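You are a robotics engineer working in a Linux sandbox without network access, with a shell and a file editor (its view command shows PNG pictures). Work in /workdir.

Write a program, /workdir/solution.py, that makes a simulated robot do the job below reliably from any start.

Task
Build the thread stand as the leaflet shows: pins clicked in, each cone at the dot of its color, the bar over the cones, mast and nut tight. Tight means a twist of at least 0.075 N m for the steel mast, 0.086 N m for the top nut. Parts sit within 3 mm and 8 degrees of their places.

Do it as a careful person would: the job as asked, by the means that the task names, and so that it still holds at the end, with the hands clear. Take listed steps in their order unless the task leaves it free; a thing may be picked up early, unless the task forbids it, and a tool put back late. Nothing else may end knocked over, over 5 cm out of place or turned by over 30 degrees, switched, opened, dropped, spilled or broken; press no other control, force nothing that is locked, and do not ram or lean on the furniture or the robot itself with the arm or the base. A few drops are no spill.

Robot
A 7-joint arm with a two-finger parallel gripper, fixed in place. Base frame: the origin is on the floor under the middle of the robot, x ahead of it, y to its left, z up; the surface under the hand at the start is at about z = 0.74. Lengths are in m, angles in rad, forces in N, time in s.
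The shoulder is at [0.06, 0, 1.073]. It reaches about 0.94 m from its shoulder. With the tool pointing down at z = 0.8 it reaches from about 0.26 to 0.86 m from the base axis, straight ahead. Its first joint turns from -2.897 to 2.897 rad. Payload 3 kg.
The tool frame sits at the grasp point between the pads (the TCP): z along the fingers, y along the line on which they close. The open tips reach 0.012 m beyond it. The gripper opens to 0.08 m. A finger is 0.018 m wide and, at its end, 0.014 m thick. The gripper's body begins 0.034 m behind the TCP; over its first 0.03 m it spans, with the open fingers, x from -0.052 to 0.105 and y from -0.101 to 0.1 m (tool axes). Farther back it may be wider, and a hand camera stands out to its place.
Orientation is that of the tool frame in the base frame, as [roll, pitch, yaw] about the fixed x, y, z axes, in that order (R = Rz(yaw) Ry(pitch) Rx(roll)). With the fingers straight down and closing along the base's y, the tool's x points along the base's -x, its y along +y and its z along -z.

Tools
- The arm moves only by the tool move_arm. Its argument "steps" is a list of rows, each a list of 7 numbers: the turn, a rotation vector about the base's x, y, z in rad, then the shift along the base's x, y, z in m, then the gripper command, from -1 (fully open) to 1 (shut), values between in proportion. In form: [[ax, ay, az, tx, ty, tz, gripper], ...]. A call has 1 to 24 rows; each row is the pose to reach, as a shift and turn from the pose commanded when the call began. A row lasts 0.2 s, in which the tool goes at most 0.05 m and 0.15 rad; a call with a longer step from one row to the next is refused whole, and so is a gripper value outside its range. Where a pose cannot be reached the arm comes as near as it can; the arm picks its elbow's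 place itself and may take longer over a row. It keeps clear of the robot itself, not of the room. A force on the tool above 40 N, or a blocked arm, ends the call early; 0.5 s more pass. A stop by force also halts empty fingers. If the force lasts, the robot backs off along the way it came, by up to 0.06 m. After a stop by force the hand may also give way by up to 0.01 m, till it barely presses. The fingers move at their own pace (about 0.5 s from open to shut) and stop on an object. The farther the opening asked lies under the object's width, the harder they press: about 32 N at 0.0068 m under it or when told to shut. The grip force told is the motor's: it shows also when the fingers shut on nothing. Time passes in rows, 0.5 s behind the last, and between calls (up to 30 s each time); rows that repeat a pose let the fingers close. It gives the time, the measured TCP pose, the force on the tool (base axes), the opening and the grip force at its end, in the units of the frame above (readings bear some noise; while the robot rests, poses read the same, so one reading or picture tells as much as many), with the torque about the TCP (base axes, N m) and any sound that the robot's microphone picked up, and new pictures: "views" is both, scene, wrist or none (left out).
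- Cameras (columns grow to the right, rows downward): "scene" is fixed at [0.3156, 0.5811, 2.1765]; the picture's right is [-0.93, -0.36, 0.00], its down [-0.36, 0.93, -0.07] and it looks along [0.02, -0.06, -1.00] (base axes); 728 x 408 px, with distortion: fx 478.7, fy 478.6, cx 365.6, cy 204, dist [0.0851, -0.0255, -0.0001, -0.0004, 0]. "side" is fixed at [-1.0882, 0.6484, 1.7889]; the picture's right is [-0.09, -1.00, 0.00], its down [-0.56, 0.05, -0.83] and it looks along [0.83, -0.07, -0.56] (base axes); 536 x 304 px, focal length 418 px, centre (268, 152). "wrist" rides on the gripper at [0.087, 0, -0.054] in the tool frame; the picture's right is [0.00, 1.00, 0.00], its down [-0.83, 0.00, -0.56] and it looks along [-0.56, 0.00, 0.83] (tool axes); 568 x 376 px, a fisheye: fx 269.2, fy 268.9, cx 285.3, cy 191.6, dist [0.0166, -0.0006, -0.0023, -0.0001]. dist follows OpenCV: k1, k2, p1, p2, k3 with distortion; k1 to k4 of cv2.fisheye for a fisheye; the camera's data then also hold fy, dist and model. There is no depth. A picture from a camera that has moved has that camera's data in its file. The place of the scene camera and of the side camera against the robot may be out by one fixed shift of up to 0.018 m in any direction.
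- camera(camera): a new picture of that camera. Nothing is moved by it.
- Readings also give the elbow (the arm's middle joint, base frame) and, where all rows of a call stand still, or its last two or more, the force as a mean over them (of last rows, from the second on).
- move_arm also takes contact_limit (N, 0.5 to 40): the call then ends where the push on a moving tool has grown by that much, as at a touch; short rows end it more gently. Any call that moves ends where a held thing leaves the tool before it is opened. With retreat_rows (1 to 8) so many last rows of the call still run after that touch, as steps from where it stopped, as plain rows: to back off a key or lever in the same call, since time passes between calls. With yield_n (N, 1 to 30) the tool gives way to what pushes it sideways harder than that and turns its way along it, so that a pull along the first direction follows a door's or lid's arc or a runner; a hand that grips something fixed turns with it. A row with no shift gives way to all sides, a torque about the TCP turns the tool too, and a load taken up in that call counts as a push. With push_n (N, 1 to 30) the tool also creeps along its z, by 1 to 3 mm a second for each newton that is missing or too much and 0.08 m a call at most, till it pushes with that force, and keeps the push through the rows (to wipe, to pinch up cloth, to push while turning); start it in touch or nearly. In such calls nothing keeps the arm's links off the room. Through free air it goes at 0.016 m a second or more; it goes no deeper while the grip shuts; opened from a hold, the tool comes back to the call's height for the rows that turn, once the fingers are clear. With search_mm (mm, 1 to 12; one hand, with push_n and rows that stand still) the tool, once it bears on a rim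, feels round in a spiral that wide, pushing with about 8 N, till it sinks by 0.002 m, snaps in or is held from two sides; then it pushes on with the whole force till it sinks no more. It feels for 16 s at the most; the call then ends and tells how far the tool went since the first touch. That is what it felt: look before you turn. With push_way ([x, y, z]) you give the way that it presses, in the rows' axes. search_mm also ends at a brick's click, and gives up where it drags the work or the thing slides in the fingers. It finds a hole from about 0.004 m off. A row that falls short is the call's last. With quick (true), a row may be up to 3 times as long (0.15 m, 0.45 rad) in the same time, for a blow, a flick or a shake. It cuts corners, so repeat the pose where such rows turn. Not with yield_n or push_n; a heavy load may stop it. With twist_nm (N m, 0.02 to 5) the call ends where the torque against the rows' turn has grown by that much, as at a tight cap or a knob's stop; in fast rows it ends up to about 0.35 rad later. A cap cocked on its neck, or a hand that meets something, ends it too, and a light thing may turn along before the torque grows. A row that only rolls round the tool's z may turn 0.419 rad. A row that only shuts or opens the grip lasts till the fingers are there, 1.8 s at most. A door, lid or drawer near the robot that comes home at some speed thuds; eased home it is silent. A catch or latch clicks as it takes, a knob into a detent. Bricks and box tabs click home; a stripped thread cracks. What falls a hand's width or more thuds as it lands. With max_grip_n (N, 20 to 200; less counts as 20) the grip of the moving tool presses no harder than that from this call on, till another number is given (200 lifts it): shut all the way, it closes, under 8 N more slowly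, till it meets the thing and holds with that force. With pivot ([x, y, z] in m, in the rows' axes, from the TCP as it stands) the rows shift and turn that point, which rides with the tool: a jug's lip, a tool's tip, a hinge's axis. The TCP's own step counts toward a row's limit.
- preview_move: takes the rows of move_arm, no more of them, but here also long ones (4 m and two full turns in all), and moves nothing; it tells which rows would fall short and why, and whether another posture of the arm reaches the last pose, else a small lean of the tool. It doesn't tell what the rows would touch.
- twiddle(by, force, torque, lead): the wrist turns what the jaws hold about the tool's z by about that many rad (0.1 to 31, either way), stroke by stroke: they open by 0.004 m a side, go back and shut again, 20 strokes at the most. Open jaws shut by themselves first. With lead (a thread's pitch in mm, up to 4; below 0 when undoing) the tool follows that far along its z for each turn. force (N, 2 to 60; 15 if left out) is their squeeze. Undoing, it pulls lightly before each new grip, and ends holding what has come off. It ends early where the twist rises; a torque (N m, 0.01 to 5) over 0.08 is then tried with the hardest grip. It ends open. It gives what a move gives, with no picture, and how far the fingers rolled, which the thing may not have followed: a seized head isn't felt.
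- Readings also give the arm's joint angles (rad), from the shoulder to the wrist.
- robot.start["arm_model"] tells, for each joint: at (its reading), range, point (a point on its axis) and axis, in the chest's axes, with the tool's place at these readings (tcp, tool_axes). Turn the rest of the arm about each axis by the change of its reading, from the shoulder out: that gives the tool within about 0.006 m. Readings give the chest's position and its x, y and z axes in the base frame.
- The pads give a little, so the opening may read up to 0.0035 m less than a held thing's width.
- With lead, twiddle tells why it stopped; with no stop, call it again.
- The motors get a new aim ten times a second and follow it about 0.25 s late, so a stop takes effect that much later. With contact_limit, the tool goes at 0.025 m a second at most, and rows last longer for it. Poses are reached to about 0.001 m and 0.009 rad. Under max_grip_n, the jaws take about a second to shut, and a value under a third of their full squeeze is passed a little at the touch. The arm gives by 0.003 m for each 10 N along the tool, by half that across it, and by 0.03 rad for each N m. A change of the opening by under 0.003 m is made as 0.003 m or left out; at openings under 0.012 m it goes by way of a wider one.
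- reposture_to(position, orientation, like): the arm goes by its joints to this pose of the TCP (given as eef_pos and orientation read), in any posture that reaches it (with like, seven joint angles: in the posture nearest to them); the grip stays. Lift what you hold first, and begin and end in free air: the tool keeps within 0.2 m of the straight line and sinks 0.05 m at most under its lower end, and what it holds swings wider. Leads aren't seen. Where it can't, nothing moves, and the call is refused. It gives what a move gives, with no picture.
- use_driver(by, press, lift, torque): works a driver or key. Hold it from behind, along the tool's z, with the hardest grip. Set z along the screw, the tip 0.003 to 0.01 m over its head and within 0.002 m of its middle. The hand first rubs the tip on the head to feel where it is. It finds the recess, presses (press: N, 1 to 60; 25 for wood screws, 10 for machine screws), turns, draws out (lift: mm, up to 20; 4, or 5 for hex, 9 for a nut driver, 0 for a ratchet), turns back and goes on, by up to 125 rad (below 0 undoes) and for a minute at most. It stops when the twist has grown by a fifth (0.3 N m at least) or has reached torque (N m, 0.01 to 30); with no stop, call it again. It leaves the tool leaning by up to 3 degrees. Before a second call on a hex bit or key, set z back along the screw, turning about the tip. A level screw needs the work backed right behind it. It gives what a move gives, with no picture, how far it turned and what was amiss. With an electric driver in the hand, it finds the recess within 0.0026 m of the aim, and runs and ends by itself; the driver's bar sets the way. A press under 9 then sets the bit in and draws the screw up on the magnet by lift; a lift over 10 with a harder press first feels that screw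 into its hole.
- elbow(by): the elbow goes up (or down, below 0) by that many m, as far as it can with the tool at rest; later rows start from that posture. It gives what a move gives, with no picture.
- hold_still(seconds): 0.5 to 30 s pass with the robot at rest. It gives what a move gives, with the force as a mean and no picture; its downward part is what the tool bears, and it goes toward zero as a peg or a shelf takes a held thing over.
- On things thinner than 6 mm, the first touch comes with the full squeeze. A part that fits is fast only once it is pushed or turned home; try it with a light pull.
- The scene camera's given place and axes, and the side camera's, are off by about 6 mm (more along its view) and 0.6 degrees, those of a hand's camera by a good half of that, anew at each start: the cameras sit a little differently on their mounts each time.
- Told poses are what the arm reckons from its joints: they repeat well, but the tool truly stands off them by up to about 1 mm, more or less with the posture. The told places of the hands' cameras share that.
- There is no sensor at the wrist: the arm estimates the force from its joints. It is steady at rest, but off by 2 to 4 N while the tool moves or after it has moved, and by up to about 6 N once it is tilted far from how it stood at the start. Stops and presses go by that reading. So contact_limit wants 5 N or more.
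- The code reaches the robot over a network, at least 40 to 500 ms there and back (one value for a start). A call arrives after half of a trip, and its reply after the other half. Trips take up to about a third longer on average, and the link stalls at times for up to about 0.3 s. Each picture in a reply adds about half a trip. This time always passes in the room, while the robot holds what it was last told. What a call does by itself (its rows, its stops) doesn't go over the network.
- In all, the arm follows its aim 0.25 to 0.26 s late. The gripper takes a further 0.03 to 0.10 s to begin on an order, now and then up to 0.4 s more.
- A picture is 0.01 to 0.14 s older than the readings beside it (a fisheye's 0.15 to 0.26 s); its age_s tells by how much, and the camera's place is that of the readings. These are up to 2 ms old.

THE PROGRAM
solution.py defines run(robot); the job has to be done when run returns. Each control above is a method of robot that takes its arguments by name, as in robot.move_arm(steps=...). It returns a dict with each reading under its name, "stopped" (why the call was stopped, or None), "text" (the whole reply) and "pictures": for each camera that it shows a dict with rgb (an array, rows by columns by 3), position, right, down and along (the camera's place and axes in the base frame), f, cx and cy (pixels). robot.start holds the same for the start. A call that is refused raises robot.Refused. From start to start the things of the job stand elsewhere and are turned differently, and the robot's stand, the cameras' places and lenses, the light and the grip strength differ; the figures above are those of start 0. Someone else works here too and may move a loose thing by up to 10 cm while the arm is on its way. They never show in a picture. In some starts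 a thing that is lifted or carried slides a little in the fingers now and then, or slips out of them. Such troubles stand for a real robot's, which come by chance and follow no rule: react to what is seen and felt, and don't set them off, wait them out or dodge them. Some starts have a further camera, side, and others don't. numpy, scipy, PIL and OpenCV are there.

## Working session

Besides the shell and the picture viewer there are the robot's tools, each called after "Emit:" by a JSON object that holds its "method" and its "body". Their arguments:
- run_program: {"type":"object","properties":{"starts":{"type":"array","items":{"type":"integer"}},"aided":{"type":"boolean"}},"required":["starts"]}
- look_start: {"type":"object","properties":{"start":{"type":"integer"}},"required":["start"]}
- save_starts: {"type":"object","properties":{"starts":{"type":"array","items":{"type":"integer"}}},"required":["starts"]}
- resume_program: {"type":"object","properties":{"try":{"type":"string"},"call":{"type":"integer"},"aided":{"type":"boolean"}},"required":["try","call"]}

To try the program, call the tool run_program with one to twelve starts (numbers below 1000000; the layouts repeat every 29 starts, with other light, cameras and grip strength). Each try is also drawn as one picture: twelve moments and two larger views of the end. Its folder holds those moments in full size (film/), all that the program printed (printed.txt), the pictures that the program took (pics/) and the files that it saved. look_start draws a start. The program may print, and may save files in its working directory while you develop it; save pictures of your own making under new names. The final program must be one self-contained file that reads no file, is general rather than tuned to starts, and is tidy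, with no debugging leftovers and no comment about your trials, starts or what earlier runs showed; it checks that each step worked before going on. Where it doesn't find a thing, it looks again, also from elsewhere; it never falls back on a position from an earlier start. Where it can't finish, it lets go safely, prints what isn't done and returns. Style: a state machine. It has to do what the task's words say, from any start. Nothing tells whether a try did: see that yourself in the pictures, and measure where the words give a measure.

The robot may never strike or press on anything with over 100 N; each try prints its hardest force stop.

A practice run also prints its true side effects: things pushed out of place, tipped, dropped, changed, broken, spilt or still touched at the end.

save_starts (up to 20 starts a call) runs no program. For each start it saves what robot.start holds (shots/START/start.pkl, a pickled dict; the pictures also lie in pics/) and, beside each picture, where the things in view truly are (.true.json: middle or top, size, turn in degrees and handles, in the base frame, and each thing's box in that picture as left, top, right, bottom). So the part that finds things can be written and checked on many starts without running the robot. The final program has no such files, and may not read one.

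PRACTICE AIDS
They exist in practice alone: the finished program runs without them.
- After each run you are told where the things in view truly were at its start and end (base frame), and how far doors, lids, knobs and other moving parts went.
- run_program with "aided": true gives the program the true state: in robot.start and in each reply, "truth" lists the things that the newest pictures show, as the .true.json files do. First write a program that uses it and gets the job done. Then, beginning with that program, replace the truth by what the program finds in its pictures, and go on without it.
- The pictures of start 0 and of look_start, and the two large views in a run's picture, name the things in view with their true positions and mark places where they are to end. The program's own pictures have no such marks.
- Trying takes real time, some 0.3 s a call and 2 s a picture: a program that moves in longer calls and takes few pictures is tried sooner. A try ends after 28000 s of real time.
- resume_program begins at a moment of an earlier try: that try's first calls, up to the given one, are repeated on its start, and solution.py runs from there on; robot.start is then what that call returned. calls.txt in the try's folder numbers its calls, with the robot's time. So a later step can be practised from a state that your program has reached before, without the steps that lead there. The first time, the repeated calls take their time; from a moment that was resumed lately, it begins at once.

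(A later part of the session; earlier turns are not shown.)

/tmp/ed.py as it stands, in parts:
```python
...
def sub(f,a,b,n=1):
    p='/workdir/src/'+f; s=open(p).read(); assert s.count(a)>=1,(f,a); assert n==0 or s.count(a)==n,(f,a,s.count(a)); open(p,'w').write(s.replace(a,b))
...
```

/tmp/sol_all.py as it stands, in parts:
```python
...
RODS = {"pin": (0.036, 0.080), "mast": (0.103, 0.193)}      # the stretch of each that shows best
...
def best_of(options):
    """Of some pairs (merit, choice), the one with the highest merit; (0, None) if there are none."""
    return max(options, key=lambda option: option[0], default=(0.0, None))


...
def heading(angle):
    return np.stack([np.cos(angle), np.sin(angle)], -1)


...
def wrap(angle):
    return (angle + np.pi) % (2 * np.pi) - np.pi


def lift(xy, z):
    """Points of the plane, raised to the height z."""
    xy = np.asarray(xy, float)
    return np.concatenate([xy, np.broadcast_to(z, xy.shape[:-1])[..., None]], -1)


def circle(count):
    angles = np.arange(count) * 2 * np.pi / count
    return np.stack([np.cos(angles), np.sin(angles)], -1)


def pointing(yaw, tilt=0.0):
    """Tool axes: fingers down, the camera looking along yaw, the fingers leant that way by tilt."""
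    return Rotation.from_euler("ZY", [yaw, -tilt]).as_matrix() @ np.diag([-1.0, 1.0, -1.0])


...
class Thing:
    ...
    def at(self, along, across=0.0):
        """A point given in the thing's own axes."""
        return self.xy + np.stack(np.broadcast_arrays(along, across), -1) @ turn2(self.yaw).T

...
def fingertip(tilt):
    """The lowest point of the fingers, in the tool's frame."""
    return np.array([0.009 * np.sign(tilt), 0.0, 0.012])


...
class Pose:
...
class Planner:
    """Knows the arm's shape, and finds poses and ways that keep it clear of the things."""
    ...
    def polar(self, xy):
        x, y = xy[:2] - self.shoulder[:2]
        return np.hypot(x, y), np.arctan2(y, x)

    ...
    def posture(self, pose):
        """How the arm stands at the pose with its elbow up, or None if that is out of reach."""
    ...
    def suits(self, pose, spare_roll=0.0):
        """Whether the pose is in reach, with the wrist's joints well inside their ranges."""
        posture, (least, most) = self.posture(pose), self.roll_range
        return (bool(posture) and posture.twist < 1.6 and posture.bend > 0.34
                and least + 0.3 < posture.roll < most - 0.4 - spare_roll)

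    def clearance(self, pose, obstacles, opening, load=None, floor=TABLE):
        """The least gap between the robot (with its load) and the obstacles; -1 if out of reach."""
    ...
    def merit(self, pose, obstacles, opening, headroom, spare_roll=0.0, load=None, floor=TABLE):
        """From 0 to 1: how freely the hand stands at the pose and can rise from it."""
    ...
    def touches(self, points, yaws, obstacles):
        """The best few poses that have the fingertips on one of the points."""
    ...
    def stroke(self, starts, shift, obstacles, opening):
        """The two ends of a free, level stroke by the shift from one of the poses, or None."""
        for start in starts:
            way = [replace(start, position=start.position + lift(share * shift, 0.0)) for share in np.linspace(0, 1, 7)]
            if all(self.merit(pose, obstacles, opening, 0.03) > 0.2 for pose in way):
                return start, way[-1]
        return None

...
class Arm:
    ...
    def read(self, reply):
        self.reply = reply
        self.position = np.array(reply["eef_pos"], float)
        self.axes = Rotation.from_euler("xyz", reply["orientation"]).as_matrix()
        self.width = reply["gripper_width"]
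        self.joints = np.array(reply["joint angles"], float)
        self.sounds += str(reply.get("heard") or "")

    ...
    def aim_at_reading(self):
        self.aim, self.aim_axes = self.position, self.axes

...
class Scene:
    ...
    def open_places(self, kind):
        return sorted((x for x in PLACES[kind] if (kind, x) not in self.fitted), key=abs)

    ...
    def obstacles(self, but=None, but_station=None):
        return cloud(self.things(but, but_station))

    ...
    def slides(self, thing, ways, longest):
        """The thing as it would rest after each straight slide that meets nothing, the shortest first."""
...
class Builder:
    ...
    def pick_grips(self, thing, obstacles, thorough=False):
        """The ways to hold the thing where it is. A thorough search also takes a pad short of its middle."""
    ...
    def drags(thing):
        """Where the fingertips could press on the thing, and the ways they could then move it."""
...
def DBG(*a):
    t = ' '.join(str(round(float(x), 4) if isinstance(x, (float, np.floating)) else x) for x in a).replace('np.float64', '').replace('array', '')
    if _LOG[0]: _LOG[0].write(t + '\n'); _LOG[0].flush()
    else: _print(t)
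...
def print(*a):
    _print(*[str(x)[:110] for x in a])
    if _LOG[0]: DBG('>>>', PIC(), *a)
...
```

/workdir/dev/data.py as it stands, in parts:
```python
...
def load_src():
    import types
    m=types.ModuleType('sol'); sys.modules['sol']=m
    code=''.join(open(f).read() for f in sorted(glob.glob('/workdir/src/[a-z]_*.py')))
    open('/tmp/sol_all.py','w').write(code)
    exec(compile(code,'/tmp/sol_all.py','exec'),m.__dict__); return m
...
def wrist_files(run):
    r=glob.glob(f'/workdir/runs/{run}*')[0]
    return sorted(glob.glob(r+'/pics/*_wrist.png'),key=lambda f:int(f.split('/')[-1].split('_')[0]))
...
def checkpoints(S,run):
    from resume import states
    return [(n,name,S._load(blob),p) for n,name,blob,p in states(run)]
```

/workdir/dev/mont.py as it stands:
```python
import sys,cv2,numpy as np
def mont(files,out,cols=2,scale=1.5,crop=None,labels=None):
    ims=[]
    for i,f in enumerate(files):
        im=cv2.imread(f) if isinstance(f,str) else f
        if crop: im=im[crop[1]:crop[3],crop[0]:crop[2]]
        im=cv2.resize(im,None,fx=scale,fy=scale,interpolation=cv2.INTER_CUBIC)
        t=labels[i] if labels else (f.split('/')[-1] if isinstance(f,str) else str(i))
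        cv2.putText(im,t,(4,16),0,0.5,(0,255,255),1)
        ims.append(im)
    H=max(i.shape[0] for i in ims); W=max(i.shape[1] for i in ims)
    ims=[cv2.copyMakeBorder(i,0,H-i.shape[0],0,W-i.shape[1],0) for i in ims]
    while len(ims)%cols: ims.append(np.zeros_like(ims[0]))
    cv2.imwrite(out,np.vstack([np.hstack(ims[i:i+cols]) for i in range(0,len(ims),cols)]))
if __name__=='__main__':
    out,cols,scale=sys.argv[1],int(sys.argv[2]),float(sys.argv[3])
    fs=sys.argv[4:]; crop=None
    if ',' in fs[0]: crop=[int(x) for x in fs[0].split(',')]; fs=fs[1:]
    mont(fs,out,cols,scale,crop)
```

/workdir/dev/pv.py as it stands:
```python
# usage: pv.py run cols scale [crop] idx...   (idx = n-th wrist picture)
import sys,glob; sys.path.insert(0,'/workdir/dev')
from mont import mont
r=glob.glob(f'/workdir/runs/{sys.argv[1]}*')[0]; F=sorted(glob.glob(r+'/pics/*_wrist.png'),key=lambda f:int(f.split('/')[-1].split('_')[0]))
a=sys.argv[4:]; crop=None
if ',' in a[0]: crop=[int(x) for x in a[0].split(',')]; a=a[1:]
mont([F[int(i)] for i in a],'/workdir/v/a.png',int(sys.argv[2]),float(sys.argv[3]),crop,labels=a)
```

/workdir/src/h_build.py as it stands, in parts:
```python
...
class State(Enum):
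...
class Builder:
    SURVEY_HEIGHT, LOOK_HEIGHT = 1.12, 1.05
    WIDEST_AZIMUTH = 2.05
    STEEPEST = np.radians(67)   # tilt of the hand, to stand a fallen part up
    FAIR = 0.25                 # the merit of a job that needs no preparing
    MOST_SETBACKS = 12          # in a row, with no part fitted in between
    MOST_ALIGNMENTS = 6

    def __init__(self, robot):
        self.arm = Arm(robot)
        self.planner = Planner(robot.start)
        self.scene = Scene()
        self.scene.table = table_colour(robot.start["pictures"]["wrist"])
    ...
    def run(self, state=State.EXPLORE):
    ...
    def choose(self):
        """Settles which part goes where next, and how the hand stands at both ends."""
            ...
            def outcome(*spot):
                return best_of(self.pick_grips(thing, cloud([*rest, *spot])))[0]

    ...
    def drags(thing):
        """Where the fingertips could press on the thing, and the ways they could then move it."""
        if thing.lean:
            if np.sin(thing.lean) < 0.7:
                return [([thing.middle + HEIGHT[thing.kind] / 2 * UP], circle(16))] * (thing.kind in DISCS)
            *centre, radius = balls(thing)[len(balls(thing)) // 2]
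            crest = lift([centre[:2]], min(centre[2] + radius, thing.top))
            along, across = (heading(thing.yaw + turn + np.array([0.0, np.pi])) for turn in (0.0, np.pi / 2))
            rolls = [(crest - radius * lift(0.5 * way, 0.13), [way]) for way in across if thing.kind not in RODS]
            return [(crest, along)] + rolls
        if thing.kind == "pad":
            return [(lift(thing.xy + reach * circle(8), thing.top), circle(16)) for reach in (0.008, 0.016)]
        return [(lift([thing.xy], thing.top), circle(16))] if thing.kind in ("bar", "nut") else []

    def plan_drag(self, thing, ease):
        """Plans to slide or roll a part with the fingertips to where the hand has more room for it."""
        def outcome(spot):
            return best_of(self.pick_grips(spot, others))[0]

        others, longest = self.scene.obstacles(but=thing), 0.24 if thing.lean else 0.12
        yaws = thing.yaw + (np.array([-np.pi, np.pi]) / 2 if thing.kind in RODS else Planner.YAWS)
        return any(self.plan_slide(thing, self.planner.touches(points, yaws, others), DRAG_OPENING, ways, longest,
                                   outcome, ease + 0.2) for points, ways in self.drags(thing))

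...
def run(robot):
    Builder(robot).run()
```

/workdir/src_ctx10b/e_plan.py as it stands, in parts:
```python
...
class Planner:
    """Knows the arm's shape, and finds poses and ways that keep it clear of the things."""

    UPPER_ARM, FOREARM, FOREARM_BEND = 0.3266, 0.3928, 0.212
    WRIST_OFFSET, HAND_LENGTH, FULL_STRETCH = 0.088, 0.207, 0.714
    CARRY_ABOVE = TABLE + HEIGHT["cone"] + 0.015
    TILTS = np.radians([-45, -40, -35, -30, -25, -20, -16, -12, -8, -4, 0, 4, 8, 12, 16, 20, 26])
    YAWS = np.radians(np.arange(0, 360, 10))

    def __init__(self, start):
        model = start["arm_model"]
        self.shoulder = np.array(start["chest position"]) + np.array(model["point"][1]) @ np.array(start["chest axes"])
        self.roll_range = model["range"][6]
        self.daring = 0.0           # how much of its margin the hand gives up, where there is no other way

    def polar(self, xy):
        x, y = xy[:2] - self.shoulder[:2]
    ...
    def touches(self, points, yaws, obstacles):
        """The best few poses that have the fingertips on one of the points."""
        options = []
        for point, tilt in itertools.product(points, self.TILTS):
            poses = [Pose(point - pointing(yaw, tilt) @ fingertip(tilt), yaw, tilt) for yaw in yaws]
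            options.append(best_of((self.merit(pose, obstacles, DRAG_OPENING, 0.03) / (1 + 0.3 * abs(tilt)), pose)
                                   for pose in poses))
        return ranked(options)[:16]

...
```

```bash
cd /workdir && python3 - <<'E'
import sys; sys.path.insert(0,'dev')
from ed import *
sub('h_build.py',"""            return [(lift(thing.xy + reach * circle(8), thing.top), circle(16)) for reach in (0.008, 0.016)]
""","""            rings = (0.008 * circle(8), 0.016 * circle(8), 0.022 * circle(24))
            return [(lift(thing.xy + ring, thing.top), circle(16)) for ring in rings]
""")
sub('e_plan.py',"""        for point, tilt in itertools.product(points, self.TILTS):
""","""        for point, tilt in itertools.product(points, self.TOUCH_TILTS):
""")
sub('e_plan.py',"""    YAWS = np.radians(np.arange(0, 360, 10))
""","""    TOUCH_TILTS = np.r_[np.radians([-55, -50]), TILTS]
    YAWS = np.radians(np.arange(0, 360, 10))
""")
E
cat > /tmp/far3.py <<'E'
import sys,time; sys.path.insert(0,'/workdir/dev')
from data import *
S=load_src()
C=checkpoints(S,'052_start224')
n,name,b,p=[c for c in C if c[1]=='CHOOSE' and len(c[2].scene.open_places('pad'))==1][0]
pad=[t for t in b.scene.loose if t.kind=='pad'][0]; pad.xy=np.array([0.488,0.796]); b.setbacks=1
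print(n,b.scene.open_places('pad'),[ (x,b.scene.base.at(x)) for x in S.STATIONS])
t=time.time(); print(b.choose(), b.job, time.time()-t)
E
python3 /tmp/far3.py; sed -n 225,300p runs/051_start224/calls.txt | tr '\n' ';'
```

```text
244 [0.125] [(-0.125, array([0.39, 0.55])), (-0.055, array([0.44, 0.5 ])), (0.055, array([0.51, 0.41])), (0.125, array([0.55, 0.36]))]
225 706.2 s move_arm;226 710.8 s reposture_to;227 715.8 s move_arm;228 716.7 s move_arm;229 719.5 s move_arm;230 722.4 s move_arm;231 725.2 s move_arm;232 728.1 s move_arm;233 731.0 s move_arm;234 733.8 s move_arm;235 737.5 s move_arm;236 740.3 s move_arm;237 743.1 s move_arm;238 746.0 s move_arm;239 748.9 s move_arm;240 751.7 s move_arm;241 754.6 s move_arm;242 757.4 s move_arm;243 760.3 s move_arm;244 763.1 s move_arm;245 766.0 s move_arm;246 771.1 s move_arm;247 774.6 s move_arm;248 778.6 s move_arm;249 782.9 s move_arm;250 785.2 s move_arm;251 789.4 s move_arm;252 823.6 s move_arm;253 824.8 s elbow;254 829.1 s move_arm;255 833.6 s move_arm;256 834.8 s move_arm;257 836.0 s move_arm;258 837.1 s move_arm;259 838.2 s move_arm;260 839.7 s move_arm;261 843.4 s move_arm;262 845.6 s move_arm;263 850.6 s move_arm;264 851.9 s move_arm;265 853.2 s elbow;266 854.5 s move_arm;267 855.7 s move_arm;268 856.8 s move_arm;269 857.9 s move_arm;270 859.0 s move_arm;271 863.0 s move_arm;272 864.5 s move_arm;273 866.0 s move_arm;274 871.2 s move_arm;275 872.1 s move_arm;276 882.6 s move_arm;277 883.5 s move_arm;278 885.0 s reposture_to;279 889.9 s move_arm;280 891.2 s move_arm;281 894.0 s move_arm;282 896.9 s move_arm;283 899.7 s move_arm;284 902.6 s move_arm;285 905.5 s move_arm;286 908.3 s move_arm;287 912.0 s move_arm;288 914.8 s move_arm;289 917.7 s move_arm;290 920.5 s move_arm;291 923.4 s move_arm;292 926.2 s move_arm;293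 929.1 s move_arm;294 932.0 s move_arm;295 934.8 s move_arm;296 937.7 s move_arm;297 940.5 s move_arm;298 945.6 s move_arm;299 949.1 s move_arm;300 953.1 s move_arm;Traceback (most recent call last):
  File "/tmp/far3.py", line 8, in <module>
    t=time.time(); print(b.choose(), b.job, time.time()-t)
                         ~~~~~~~~^^
  File "/tmp/sol_all.py", line 2031, in choose
    raise Setback(f"the hand has no room to take a {kind} to its place")
sol.Setback: the hand has no room to take a pad to its place
```

```bash
cd /workdir && cat > /tmp/far4.py <<'E'
import sys,time; sys.path.insert(0,'/workdir/dev')
from data import *
S=load_src()
C=checkpoints(S,'052_start224')
n,name,b,p=[c for c in C if c[1]=='CHOOSE' and len(c[2].scene.open_places('pad'))==1][0]
pad=[t for t in b.scene.loose if t.kind=='pad'][0]; pad.xy=np.array([0.488,0.796]); b.setbacks=1
obs=b.scene.obstacles(but=pad); P=b.planner
az=P.polar(pad.xy)[1]
print(list(range(130,235,5)))
for reach in (0.020,0.022,0.024):
  for tilt in range(-65,-29,5):
    row=[]
    for yaw in np.radians(np.arange(130,235,5))+az:
        t=np.radians(tilt)
        pose=S.Pose(S.lift(pad.xy-reach*S.heading(az),pad.top)-S.pointing(yaw,t)@S.fingertip(t),yaw,t); op=0.012
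        po=P.posture(pose)
        row.append('   .' if not po else '%3d'%(1e3*P.clearance(pose,obs,op))+(' ' if P.suits(pose) else '!'))
    print(reach,'%4d'%tilt,''.join(row))
E
python3 /tmp/far4.py
```

```text
[130, 135, 140, 145, 150, 155, 160, 165, 170, 175, 180, 185, 190, 195, 200, 205, 210, 215, 220, 225, 230]
0.02  -65    .   .   .-25!-37!   .   .   .   .   .   .   .   .   .   .   .-24!-15!   .   .   .
0.02  -60    .   .   .   .-30!-50!   .   .   .   .   .   .   .   .   .-22!-17!   .   .   .   .
0.02  -55    .   .   .   .-19 -34 -49!   .   .   .   .   .   .   .-21!-21!-12!   .   .   .   .
0.02  -50    .   .   .   .   .-11 -31!   .   .   .   .   .   .   .-20! -9!   .   .   .   .   .
0.02  -45    .   .   .   .   .   . -1!   .   .   .   .   .   .   . -6!   .   .   .   .   .   .
0.02  -40    .   .   .   .   .   .   .   .   . -3! -9!-15!   .   .   .   .   .   .   .   .   .
0.02  -35    .   .   .   .   .   .   .   .   .   .   .   .   .   .   .   .   .   .   .   .   .
0.02  -30    .   .   .   .   .   .   .   .   .   .   .   .   .   .   .   .   .   .   .   .   .
0.022  -65    .   .   .-22!-37!   .   .   .   .   .   .   .   .   .   .   .-20!-14!   .   .   .
0.022  -60    .   .   .-18 -28!-50!   .   .   .   .   .   .   .   .   .-22!-19!-15    .   .   .
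0.022  -55    .   .   .  0 -21 -35!-50!   .   .   .   .   .   .   .-20!-24!-11!-15    .   .   .
0.022  -50    .   .   .   .  2 -13 -31!   .   .   .   .   .   .   .-24!-11!-12!   .   .   .   .
0.022  -45    .   .   .   .   .  6  -4!   .   .   .   .   .   .   . -5! -7!   .   .   .   .   .
0.022  -40    .   .   .   .   .   .   .   .  1! -4!   .-17! -9!   .   .   .   .   .   .   .   .
0.022  -35    .   .   .   .   .   .   .   .   .   .   .   .   .   .   .   .   .   .   .   .   .
0.022  -30    .   .   .   .   .   .   .   .   .   .   .   .   .   .   .   .   .   .   .   .   .
0.024  -65    .   .   .-12!-37!   .   .   .   .   .   .   .   .   .   .   .-17!-12!   .   .   .
0.024  -60    .   .   . -6 -29!   .   .   .   .   .   .   .   .   .   .   .-22!-14    .   .   .
0.024  -55    .   .   .  0 -21 -35!-51!   .   .   .   .   .   .   .-20!-27!-13!-14    .   .   .
0.024  -50    .   .   .   .  0 -15 -32!   .   .   .   .   .   .   .-27!-14!-11!   .   .   .   .
0.024  -45    .   .   .   .   .  4  -6!   .   .   .   .   .   .   . -5! -6!   .   .   .   .   .
0.024  -40    .   .   .   .   .   .   .  6!  0!   .   .   . -8! -2!   .   .   .   .   .   .   .
0.024  -35    .   .   .   .   .   .   .   .   .   .   .   .   .   .   .   .   .   .   .   .   .
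0.024  -30    .   .   .   .   .   .   .   .   .   .   .   .   .   .   .   .   .   .   .   .   .
```

```bash
cd /workdir && python3 - <<'E'
import sys; sys.path.insert(0,'dev')
from ed import *
sub('h_build.py',"""        yaws = thing.yaw + (np.array([-np.pi, np.pi]) / 2 if thing.kind in RODS else Planner.YAWS)
        return any(""","""        all_round = Planner.YAWS + np.radians(3.7) * self.setbacks      # other ones after each setback
        yaws = thing.yaw + (np.array([-np.pi, np.pi]) / 2 if thing.kind in RODS else all_round)
        return any(""")
E
cat > /tmp/far3.py <<'E'
import sys,time; sys.path.insert(0,'/workdir/dev')
from data import *
S=load_src()
for k in range(1,6):
  C=checkpoints(S,'052_start224')
  n,name,b,p=[c for c in C if c[1]=='CHOOSE' and len(c[2].scene.open_places('pad'))==1][0]
  pad=[t for t in b.scene.loose if t.kind=='pad'][0]; pad.xy=np.array([0.488,0.796]); b.setbacks=k
  t=time.time()
  try: print(b.choose(), time.time()-t)
  except S.Setback as e: print(k,e,time.time()-t)
E
python3 /tmp/far3.py
```

```text
1 the hand has no room to take a pad to its place 14.455545425415039
2 the hand has no room to take a pad to its place 17.58359670639038
3 the hand has no room to take a pad to its place 17.580256700515747
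4 the hand has no room to take a pad to its place 17.064441442489624
5 the hand has no room to take a pad to its place 18.625338315963745
```

```bash
cd /workdir && cat > /tmp/far5.py <<'E'
import sys,time; sys.path.insert(0,'/workdir/dev')
from data import *
from dataclasses import replace
S=load_src()
C=checkpoints(S,'052_start224')
n,name,b,p=[c for c in C if c[1]=='CHOOSE' and len(c[2].scene.open_places('pad'))==1][0]
pad=[t for t in b.scene.loose if t.kind=='pad'][0]; pad.xy=np.array([0.488,0.796]); P=b.planner; az=P.polar(pad.xy)[1]
others=b.scene.obstacles(but=pad)
for k in range(1,5):
  P.daring=0.001*(k-1)
  points,ways=b.drags(pad)[2]
  T=P.touches(points,P.YAWS+np.radians(3.7)*k,others)
  print(k,[(round(np.degrees(t.tilt)),round(np.degrees(S.wrap(t.yaw-az))),round(P.merit(t,others,0.012,0.03),2)) for t in T])
  for t in T[:2]:
    for w in range(0,360,30):
      print('   ',w,[round(P.merit(replace(t,position=t.position+S.lift(d*S.heading(az+np.radians(w)),0)),others,0.012,0.03),2) for d in np.arange(0,0.1,0.01)]) if 90<w<270 else 0
for w in range(120,250,15):
  print(w,[round(S.best_of(b.pick_grips(replace(pad,xy=pad.xy+d*S.heading(az+np.radians(w))),others))[0],2) for d in (0.03,0.06,0.09,0.12)])
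E
python3 /tmp/far5.py | sed 's/np.float64//g'
```

```text
1 [(-50, 152, (0.13))]
    120 [(0.13), (0.23), (0.2), 0.0, 0.0, 0.0, 0.0, 0.0, 0.0, 0.0]
    150 [(0.13), 0.0, 0.0, 0.0, 0.0, 0.0, 0.0, 0.0, 0.0, 0.0]
    180 [(0.13), 0.0, 0.0, 0.0, 0.0, 0.0, 0.0, 0.0, 0.0, 0.0]
    210 [(0.13), 0.0, 0.0, 0.0, 0.0, 0.0, 0.0, 0.0, 0.0, 0.0]
    240 [(0.13), 0.0, 0.0, 0.0, 0.0, 0.0, 0.0, 0.0, 0.0, 0.0]
2 [(-45, 156, (0.26)), (-45, 156, (0.11))]
    120 [(0.26), (0.31), (0.41), (0.4), (0.43), (0.46), (0.3), 0.0, 0.0, 0.0]
    150 [(0.26), 0.0, 0.0, 0.0, 0.0, 0.0, 0.0, 0.0, 0.0, 0.0]
    180 [(0.26), 0.0, 0.0, 0.0, 0.0, 0.0, 0.0, 0.0, 0.0, 0.0]
    210 [(0.26), 0.0, 0.0, 0.0, 0.0, 0.0, 0.0, 0.0, 0.0, 0.0]
    240 [(0.26), 0.0, 0.0, 0.0, 0.0, 0.0, 0.0, 0.0, 0.0, 0.0]
    120 [(0.11), (0.17), (0.28), (0.41), (0.44), (0.46), (0.37), 0.0, 0.0, 0.0]
    150 [(0.11), 0.0, 0.0, 0.0, 0.0, 0.0, 0.0, 0.0, 0.0, 0.0]
    180 [(0.11), 0.0, 0.0, 0.0, 0.0, 0.0, 0.0, 0.0, 0.0, 0.0]
    210 [(0.11), 0.0, 0.0, 0.0, 0.0, 0.0, 0.0, 0.0, 0.0, 0.0]
    240 [(0.11), 0.0, 0.0, 0.0, 0.0, 0.0, 0.0, 0.0, 0.0, 0.0]
3 [(-50, 149, (0.33)), (-50, 149, (0.14))]
    120 [(0.33), (0.33), (0.35), (0.19), 0.0, 0.0, 0.0, 0.0, 0.0, 0.0]
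    150 [(0.33), (0.2), (0.19), 0.0, 0.0, 0.0, 0.0, 0.0, 0.0, 0.0]
    180 [(0.33), 0.0, 0.0, 0.0, 0.0, 0.0, 0.0, 0.0, 0.0, 0.0]
    210 [(0.33), 0.0, 0.0, 0.0, 0.0, 0.0, 0.0, 0.0, 0.0, 0.0]
    240 [(0.33), 0.0, 0.0, 0.0, 0.0, 0.0, 0.0, 0.0, 0.0, 0.0]
    120 [(0.14), (0.27), (0.34), (0.27), 0.0, 0.0, 0.0, 0.0, 0.0, 0.0]
    150 [(0.14), 0.0, 0.0, 0.0, 0.0, 0.0, 0.0, 0.0, 0.0, 0.0]
    180 [(0.14), 0.0, 0.0, 0.0, 0.0, 0.0, 0.0, 0.0, 0.0, 0.0]
    210 [(0.14), 0.0, 0.0, 0.0, 0.0, 0.0, 0.0, 0.0, 0.0, 0.0]
    240 [(0.14), 0.0, 0.0, 0.0, 0.0, 0.0, 0.0, 0.0, 0.0, 0.0]
4 [(-50, 153, (0.1))]
    120 [(0.1), (0.25), (0.29), 0.0, 0.0, (0.16), 0.0, 0.0, 0.0, 0.0]
    150 [(0.1), 0.0, 0.0, 0.0, 0.0, 0.0, 0.0, 0.0, 0.0, 0.0]
    180 [(0.1), 0.0, 0.0, 0.0, 0.0, 0.0, 0.0, 0.0, 0.0, 0.0]
    210 [(0.1), 0.0, 0.0, 0.0, 0.0, 0.0, 0.0, 0.0, 0.0, 0.0]
    240 [(0.1), 0.0, 0.0, 0.0, 0.0, 0.0, 0.0, 0.0, 0.0, 0.0]
120 [0.0, (0.42), (0.61), (0.46)]
135 [0.0, (0.61), (0.65), (0.32)]
150 [0.0, (0.67), (0.59), (0.52)]
165 [(0.47), (0.73), (0.81), (0.78)]
180 [(0.44), (0.73), (0.9), (0.92)]
195 [(0.41), (0.71), (0.91), (0.94)]
210 [0.0, (0.66), (0.85), (0.94)]
225 [0.0, (0.53), (0.61), (0.8)]
240 [0.0, 0.0, (0.17), (0.2)]
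```

```bash
cd /workdir && cat > /tmp/far6.py <<'E'
exec(open('/tmp/far5.py').read().split('for k in')[0])
for k in range(1,13):
  P.daring=0.001*min(k-1,5)
  points,ways=b.drags(pad)[2]
  T=P.touches([q for q in points if P.polar(q)[0]<0.886],P.YAWS+np.radians(3.7)*k,others)
  out=[]
  for spot in b.scene.slides(pad,ways,0.12):
    st=P.stroke(T,spot.xy-pad.xy,others,0.012)
    if st: out.append(((spot.xy-pad.xy).round(3).tolist(), round(float(S.best_of(b.pick_grips(spot,others))[0]),2)))
  print(k,len(T),out)
E
python3 /tmp/far6.py
```

```text
1 1 []
2 2 [([-0.028, 0.011], 0.0), ([-0.03, 0.0], 0.0), ([-0.055, 0.023], 0.0), ([-0.06, 0.0], 0.0), ([-0.083, 0.034], 0.0)]
3 2 [([-0.028, 0.011], 0.0), ([-0.03, 0.0], 0.0)]
4 1 []
5 5 [([-0.028, 0.011], 0.0), ([-0.03, 0.0], 0.0), ([-0.055, 0.023], 0.0), ([-0.06, 0.0], 0.17), ([-0.083, 0.034], 0.0)]
6 2 [([-0.028, 0.011], 0.0), ([-0.03, 0.0], 0.0), ([-0.028, -0.011], 0.0), ([-0.055, 0.023], 0.0), ([-0.06, 0.0], 0.21)]
7 1 [([-0.028, 0.011], 0.0)]
8 2 [([-0.028, 0.011], 0.0), ([-0.055, 0.023], 0.0), ([-0.083, 0.034], 0.0)]
9 2 [([-0.028, 0.011], 0.0), ([-0.03, 0.0], 0.0), ([-0.055, 0.023], 0.0)]
10 4 [([-0.028, 0.011], 0.0), ([-0.03, 0.0], 0.0), ([-0.055, 0.023], 0.0), ([-0.06, 0.0], 0.21), ([-0.083, 0.034], 0.0)]
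11 3 [([-0.028, 0.011], 0.0), ([-0.03, 0.0], 0.0), ([-0.028, -0.011], 0.0), ([-0.055, 0.023], 0.0), ([-0.06, 0.0], 0.21)]
12 1 [([-0.028, 0.011], 0.0), ([-0.03, 0.0], 0.0)]
```

```bash
cd /workdir && python3 - <<'E'
import sys; sys.path.insert(0,'dev')
from ed import *
sub('h_build.py',"""        def outcome(spot):
            return best_of(self.pick_grips(spot, others))[0]
""","""        def outcome(spot):
            now, then = (max(self.planner.polar(part.xy)[0], self.FAR) for part in (thing, spot))
            return best_of(self.pick_grips(spot, others))[0] + 10 * (now - then)
""")
sub('h_build.py',"""    FAIR = 0.25 ""","""    FAR = 0.85                  # from the shoulder; beyond it, any step that a part comes nearer is a gain
    FAIR = 0.25 """)
E
python3 /tmp/far3.py
cat > /tmp/exp224.py <<'E'

def EXPERIMENT(b):
    b.arm.read(b.arm.robot.start); b.arm.aim_at_reading(); b.arm.opening = 0.08; b.setbacks = 2; b.job = None
    b.run(State.RECOVER)
E
grep -n reposture runs/051_start224/calls.txt | tr '\n' ';'; python3 dev/resume.py 052_start224 244 CHOOSE until=420 /tmp/exp224.py
```

```text
1 the hand has no room to take a pad to its place 15.929839134216309
== pad None from [0.49 0.8 ] r 0.90 tilt -45/-45 lean 0 merit -0.27 rel 156 -> 152 [0.42 0.78]
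State.DRAG 17.74591588973999
3 the hand has no room to take a pad to its place 16.194928646087646
4 the hand has no room to take a pad to its place 16.02500057220459
== pad None from [0.49 0.8 ] r 0.90 tilt -45/-45 lean 0 merit -0.43 rel 157 -> 153 [0.41 0.78]
State.DRAG 18.357261180877686
226:226 710.8 s reposture_to;278:278 885.0 s reposture_to;306:306 1003.7 s reposture_to;334:334 1122.9 s reposture_to;375:375 1276.0 s reposture_to;416:416 1423.9 s reposture_to;446:446 1515.9 s reposture_to;461:461 1582.7 s reposture_to;501:501 1728.1 s reposture_to;531:531 1821.5 s reposture_to;545:545 1887.7 s reposture_to;587:587 2035.3 s reposture_to;617:617 2128.4 s reposture_to;630:630 2191.7 s reposture_to;671:671 2339.6 s reposture_to;701:701 2431.4 s reposture_to;716:716 2498.1 s reposture_to;2711 solution.py
resume at call 244 CHOOSE
```

Emit:
{"method": "resume_program", "body": {"try": "051_start224", "call": 278}}

```text
start 224: the program ran to its end; ended at 1518 s after 176 calls; force stops 0; side effects: none; picture: runs/053_start224/film.png
truly, at the start (base frame, m): thread stand base middle [0.473, 0.455, 0.754], turned -50.0 degrees; felt pad middle [0.456, 0.711, 0.744], turned -5.0 degrees; cone holder middle [0.116, 0.537, 0.756], turned -1.0 degrees; yellow thread cone middle [0.754, 0.09, 0.796], turned -141.0 degrees; felt pad middle [0.139, 0.684, 0.744], turned 69.0 degrees; cone holder middle [0.312, 0.456, 0.756], turned 171.0 degrees; green thread cone middle [0.635, 0.212, 0.796], turned 42.0 degrees; felt pad middle [0.547, 0.607, 0.744], turned -6.0 degrees; cone holder middle [0.255, 0.533, 0.756], turned 164.0 degrees; red thread cone middle [0.547, 0.18, 0.796], turned -52.0 degrees; felt pad middle [0.033, 0.714, 0.744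], turned -108.0 degrees; cone holder middle [0.417, 0.332, 0.756], turned -124.0 degrees; blue thread cone middle [0.68, 0.304, 0.796], turned -121.0 degrees; thread guide bar middle [0.336, 0.311, 0.745], turned 131.0 degrees; spool pin middle [0.33, 0.688, 0.788], turned -43.0 degrees; spool pin middle [0.3, 0.717, 0.788], turned -43.0 degrees
truly, at the end (base frame, m): thread stand base middle [0.473, 0.455, 0.754], turned -50.0 degrees; felt pad middle [0.447, 0.778, 0.744], turned -7.0 degrees; cone holder middle [0.116, 0.537, 0.756], turned -1.0 degrees; yellow thread cone middle [0.754, 0.09, 0.796], turned -141.0 degrees; felt pad middle [0.509, 0.412, 0.758], turned -11.0 degrees; cone holder middle [0.312, 0.456, 0.756], turned 171.0 degrees; green thread cone middle [0.635, 0.212, 0.796], turned 42.0 degrees; felt pad middle [0.392, 0.55, 0.758], turned -75.0 degrees; cone holder middle [0.255, 0.533, 0.756], turned 164.0 degrees; red thread cone middle [0.547, 0.18, 0.796], turned -52.0 degrees; felt pad middle [0.437, 0.496, 0.758], turned -58.0 degrees; cone holder middle [0.417, 0.332, 0.756], turned -124.0 degrees; blue thread cone middle [0.68, 0.304, 0.796], turned -121.0 degrees; thread guide bar middle [0.336, 0.311, 0.745], turned 131.0 degrees; spool pin middle [0.437, 0.496, 0.787], turned 66.0 degrees; spool pin middle [0.508, 0.412, 0.787], turned 7.0 degrees
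```

```bash
cd /workdir && cut -c1-220 runs/053_start224/debug.txt | grep -v unw
```

```text
survey c272/p23 base(0.473,0.454,-50) rack(0.266,0.748,136) leaf(0.670,0.608,312) bar(0.335,0.312,130) cone(0.680,0.303) cone(0.547,0.179) cone(0.749,0.253) cone(0.754,0.088) cone(0.635,0.211) cone(0.608,0.112) pad(0.489
== pad None from [0.49 0.8 ] r 0.90 tilt -45/-45 lean 0 merit -0.27 rel 156 -> 152 [0.42 0.77]
  redness 0.7178 9
  touch [-0.1   0.15 -0.75] [-0.8, -0.2, 1.0] stopped in row 8: the force on the tool changed by as much as was asked; the commanded pose now lies on the row's line, as far along as the tool got
  press [-0.2   0.05 -1.25] [-0.4, -0.4, 4.1]
  dragged [ 0.3  -0.15 -3.05] None [0.3, 0.2, 0.3] c281/p26
survey c323/p60 base(0.473,0.454,-50) rack(0.266,0.748,136) leaf(0.670,0.608,312) bar(0.338,0.309,130) cone(0.680,0.302) cone(0.749,0.253) cone(0.754,0.088) cone(0.547,0.179) cone(0.608,0.112) cone(0.635,0.212) pad(0.477
== pad None from [0.48 0.8 ] r 0.90 tilt -45/-45 lean 0 merit -0.85 rel 149 -> 148 [0.44 0.75]
  redness 0.7362 9
  touch [ 0.37 -0.07 -0.75] [0.9, -0.5, 1.6] stopped in row 7: the force on the tool changed by as much as was asked; the commanded pose now lies on the row's line, as far along as the tool got
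  press [ 0.07  0.43 -1.05] [0.8, -0.9, 3.0]
  dragged [ 0.08 -0.46 -2.45] None [0.3, -0.5, -0.5] c333/p63
survey c376/p98 base(0.473,0.454,-50) rack(0.266,0.748,136) leaf(0.670,0.608,312) bar(0.334,0.312,130) cone(0.547,0.179) cone(0.608,0.112) cone(0.635,0.211) cone(0.680,0.303) cone(0.750,0.253) cone(0.754,0.088) pad(0.467
== pad None from [0.47 0.78] r 0.88 tilt -45/-45 lean 0 merit -0.85 rel 152 -> 151 [0.43 0.77]
  redness 0.4218 7
  touch [-0.15  0.25 -0.95] [0.6, -0.8, 1.1] stopped in row 9: the force on the tool changed by as much as was asked; the commanded pose now lies on the row's line, as far along as the tool got
  press [-0.15  0.35 -1.05] [-0.2, -2.2, 4.0]
  dragged [ 0.37  0.13 -1.75] None [2.7, -0.5, 5.1] c386/p101
```

```bash
cd /workdir && grep -n "== nut" -A12 runs/048_start216/debug.txt | cut -c1-200 | head -20; python3 - <<'E'
import sys; sys.path.insert(0,'/workdir/dev')
from data import *
F=wrist_files('051_start218')
for i in range(140,200):
    j=json.load(open(F[i].replace('.png','.json'))); print(i,F[i].split('/')[-1][:4],np.round(j['position'],3), end=' | ')
print(j.keys())
E
grep -nE "reposture|elbow" runs/051_start218/calls.txt | awk -F: '$1>480 && $1<640{print $2}' | tr '\n' ';'
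```

```text
278:== nut 0.0 from [0.42 0.24] r 0.43 tilt -12/-12 lean 0 merit 0.70 rel 36 -> 28 
279-  seen [0.71 1.44]
280-  redness 0.5655 12
281-  there True c593/p168
282-  at [-0.02  0.27 -0.4 ] swivel 2
283-  grip 0.027 28.7 c599/p169
284-   !! 601 move_arm thud stopped in row 18: the held thing left the tool; the commanded pose is now the measured one
285-   !! 602 move_arm thud, thud None
286->>> c602/p169 carry: the nut slipped out of the fingers
287-   ** unwind [ 0.71  0.39 -0.03  1.62 -0.09  1.32 -0.45]
288-   ** unwound [ 0.7   0.12 -0.05  1.72  0.01  1.31 -0.  ]
289-survey c628/p189 base(0.576,0.401,-44) rack(0.332,0.692,134) leaf(0.710,0.503,308) cone(0.726,0.050) cone(0.855,0.219)
290-  base 2 [[-0.6, -0.6], [-0.2, -0.3]]
140 495_ [0.638 0.069 1.105] | 141 497_ [0.645 0.069 0.968] | 142 498_ [0.628 0.069 0.932] | 143 505_ [0.628 0.071 0.886] | 144 509_ [0.423 0.32  1.005] | 145 521_ [0.41  0.279 1.104] | 146 522_ [0.704 0.267 1.105] | 147 524_ [0.71  0.273 0.968] | 148 525_ [0.699 0.26  0.932] | 149 531_ [0.699 0.259 0.887] | 150 535_ [0.507 0.236 1.007] | 151 547_ [0.464 0.227 1.104] | 152 548_ [0.376 0.206 1.131] | 153 550_ [0.311 0.258 0.857] | 154 556_ [0.312 0.256 0.836] | 155 559_ [0.547 0.273 1.106] | 156 572_ [0.449 0.254 1.175] | 157 573_ [0.467 0.087 1.11 ] | 158 575_ [0.483 0.101 0.895] | 159 576_ [0.467 0.088 0.839] | 160 582_ [0.466 0.089 0.817] | 161 584_ [0.466 0.089 0.928] | 162 591_ [-0.043  0.37   1.186] | 163 592_ [0.082 0.383 1.186] | 164 593_ [0.205 0.355 1.187] | 165 594_ [0.313 0.29  1.187] | 166 595_ [0.392 0.191 1.187] | 167 596_ [0.436 0.074 1.187] | 168 597_ [ 0.44  -0.052  1.187] | 169 598_ [ 0.675 -0.192  1.175] | 170 599_ [ 0.702 -0.046  1.175] | 171 601_ [0.696 0.102 1.175] | 172 602_ [0.656 0.245 1.174] | 173 603_ [0.584 0.375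 1.174] | 174 604_ [0.484 0.485 1.174] | 175 605_ [0.362 0.57  1.174] | 176 606_ [0.224 0.623 1.174] | 177 607_ [0.077 0.645 1.174] | 178 608_ [-0.071  0.632  1.175] | 179 609_ [-0.212  0.585  1.174] | 180 612_ [0.429 0.39  1.095] | 181 613_ [0.417 0.258 1.095] | 182 614_ [0.554 0.228 1.095] | 183 615_ [0.549 0.239 1.121] | 184 616_ [0.594 0.363 1.094] | 185 618_ [0.532 0.053 1.116] | 186 620_ [0.539 0.072 0.98 ] | 187 622_ [0.523 0.036 0.844] | 188 628_ [0.522 0.037 0.823] | 189 631_ [0.471 0.249 1.091] | 190 644_ [0.47  0.248 1.09 ] | 191 672_ [-0.043  0.37   1.187] | 192 673_ [0.083 0.383 1.187] | 193 674_ [0.205 0.355 1.187] | 194 675_ [0.313 0.288 1.188] | 195 676_ [0.393 0.192 1.187] | 196 677_ [0.436 0.073 1.187] | 197 678_ [ 0.44  -0.053  1.188] | 198 679_ [ 0.675 -0.192  1.175] | 199 680_ [ 0.703 -0.046  1.175] | dict_keys(['position', 'right', 'down', 'along', 'f', 'cx', 'cy', 'fy', 'dist', 'model', 'age_s'])
486 1505.0 s elbow;499 1534.4 s elbow;510 1561.6 s elbow;523 1592.3 s elbow;538 1631.2 s reposture_to;567 1752.3 s elbow;579 1778.2 s elbow;592 1818.6 s elbow;616 1892.1 s reposture_to;
```

```bash
cd /workdir && sed -n 574,596p runs/051_start218/calls.txt | tr '\n' ';'; python3 dev/pv.py 051_start218 4 0.8 157 158 160 161 167 168 185 187 188 189 190 182
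```

```text
574 1766.8 s move_arm;575 1767.9 s move_arm;576 1770.4 s move_arm;577 1775.6 s move_arm;578 1776.7 s move_arm;579 1778.2 s elbow;580 1779.8 s move_arm;581 1781.2 s move_arm;582 1782.5 s move_arm;583 1783.7 s move_arm;584 1785.0 s move_arm;585 1786.7 s move_arm;586 1788.2 s move_arm;587 1805.6 s move_arm;588 1807.0 s move_arm;589 1813.7 s move_arm;590 1814.7 s move_arm;591 1817.2 s move_arm;592 1818.6 s elbow;593 1820.2 s move_arm;594 1821.6 s move_arm;595 1822.9 s move_arm;596 1824.3 s move_arm;
```

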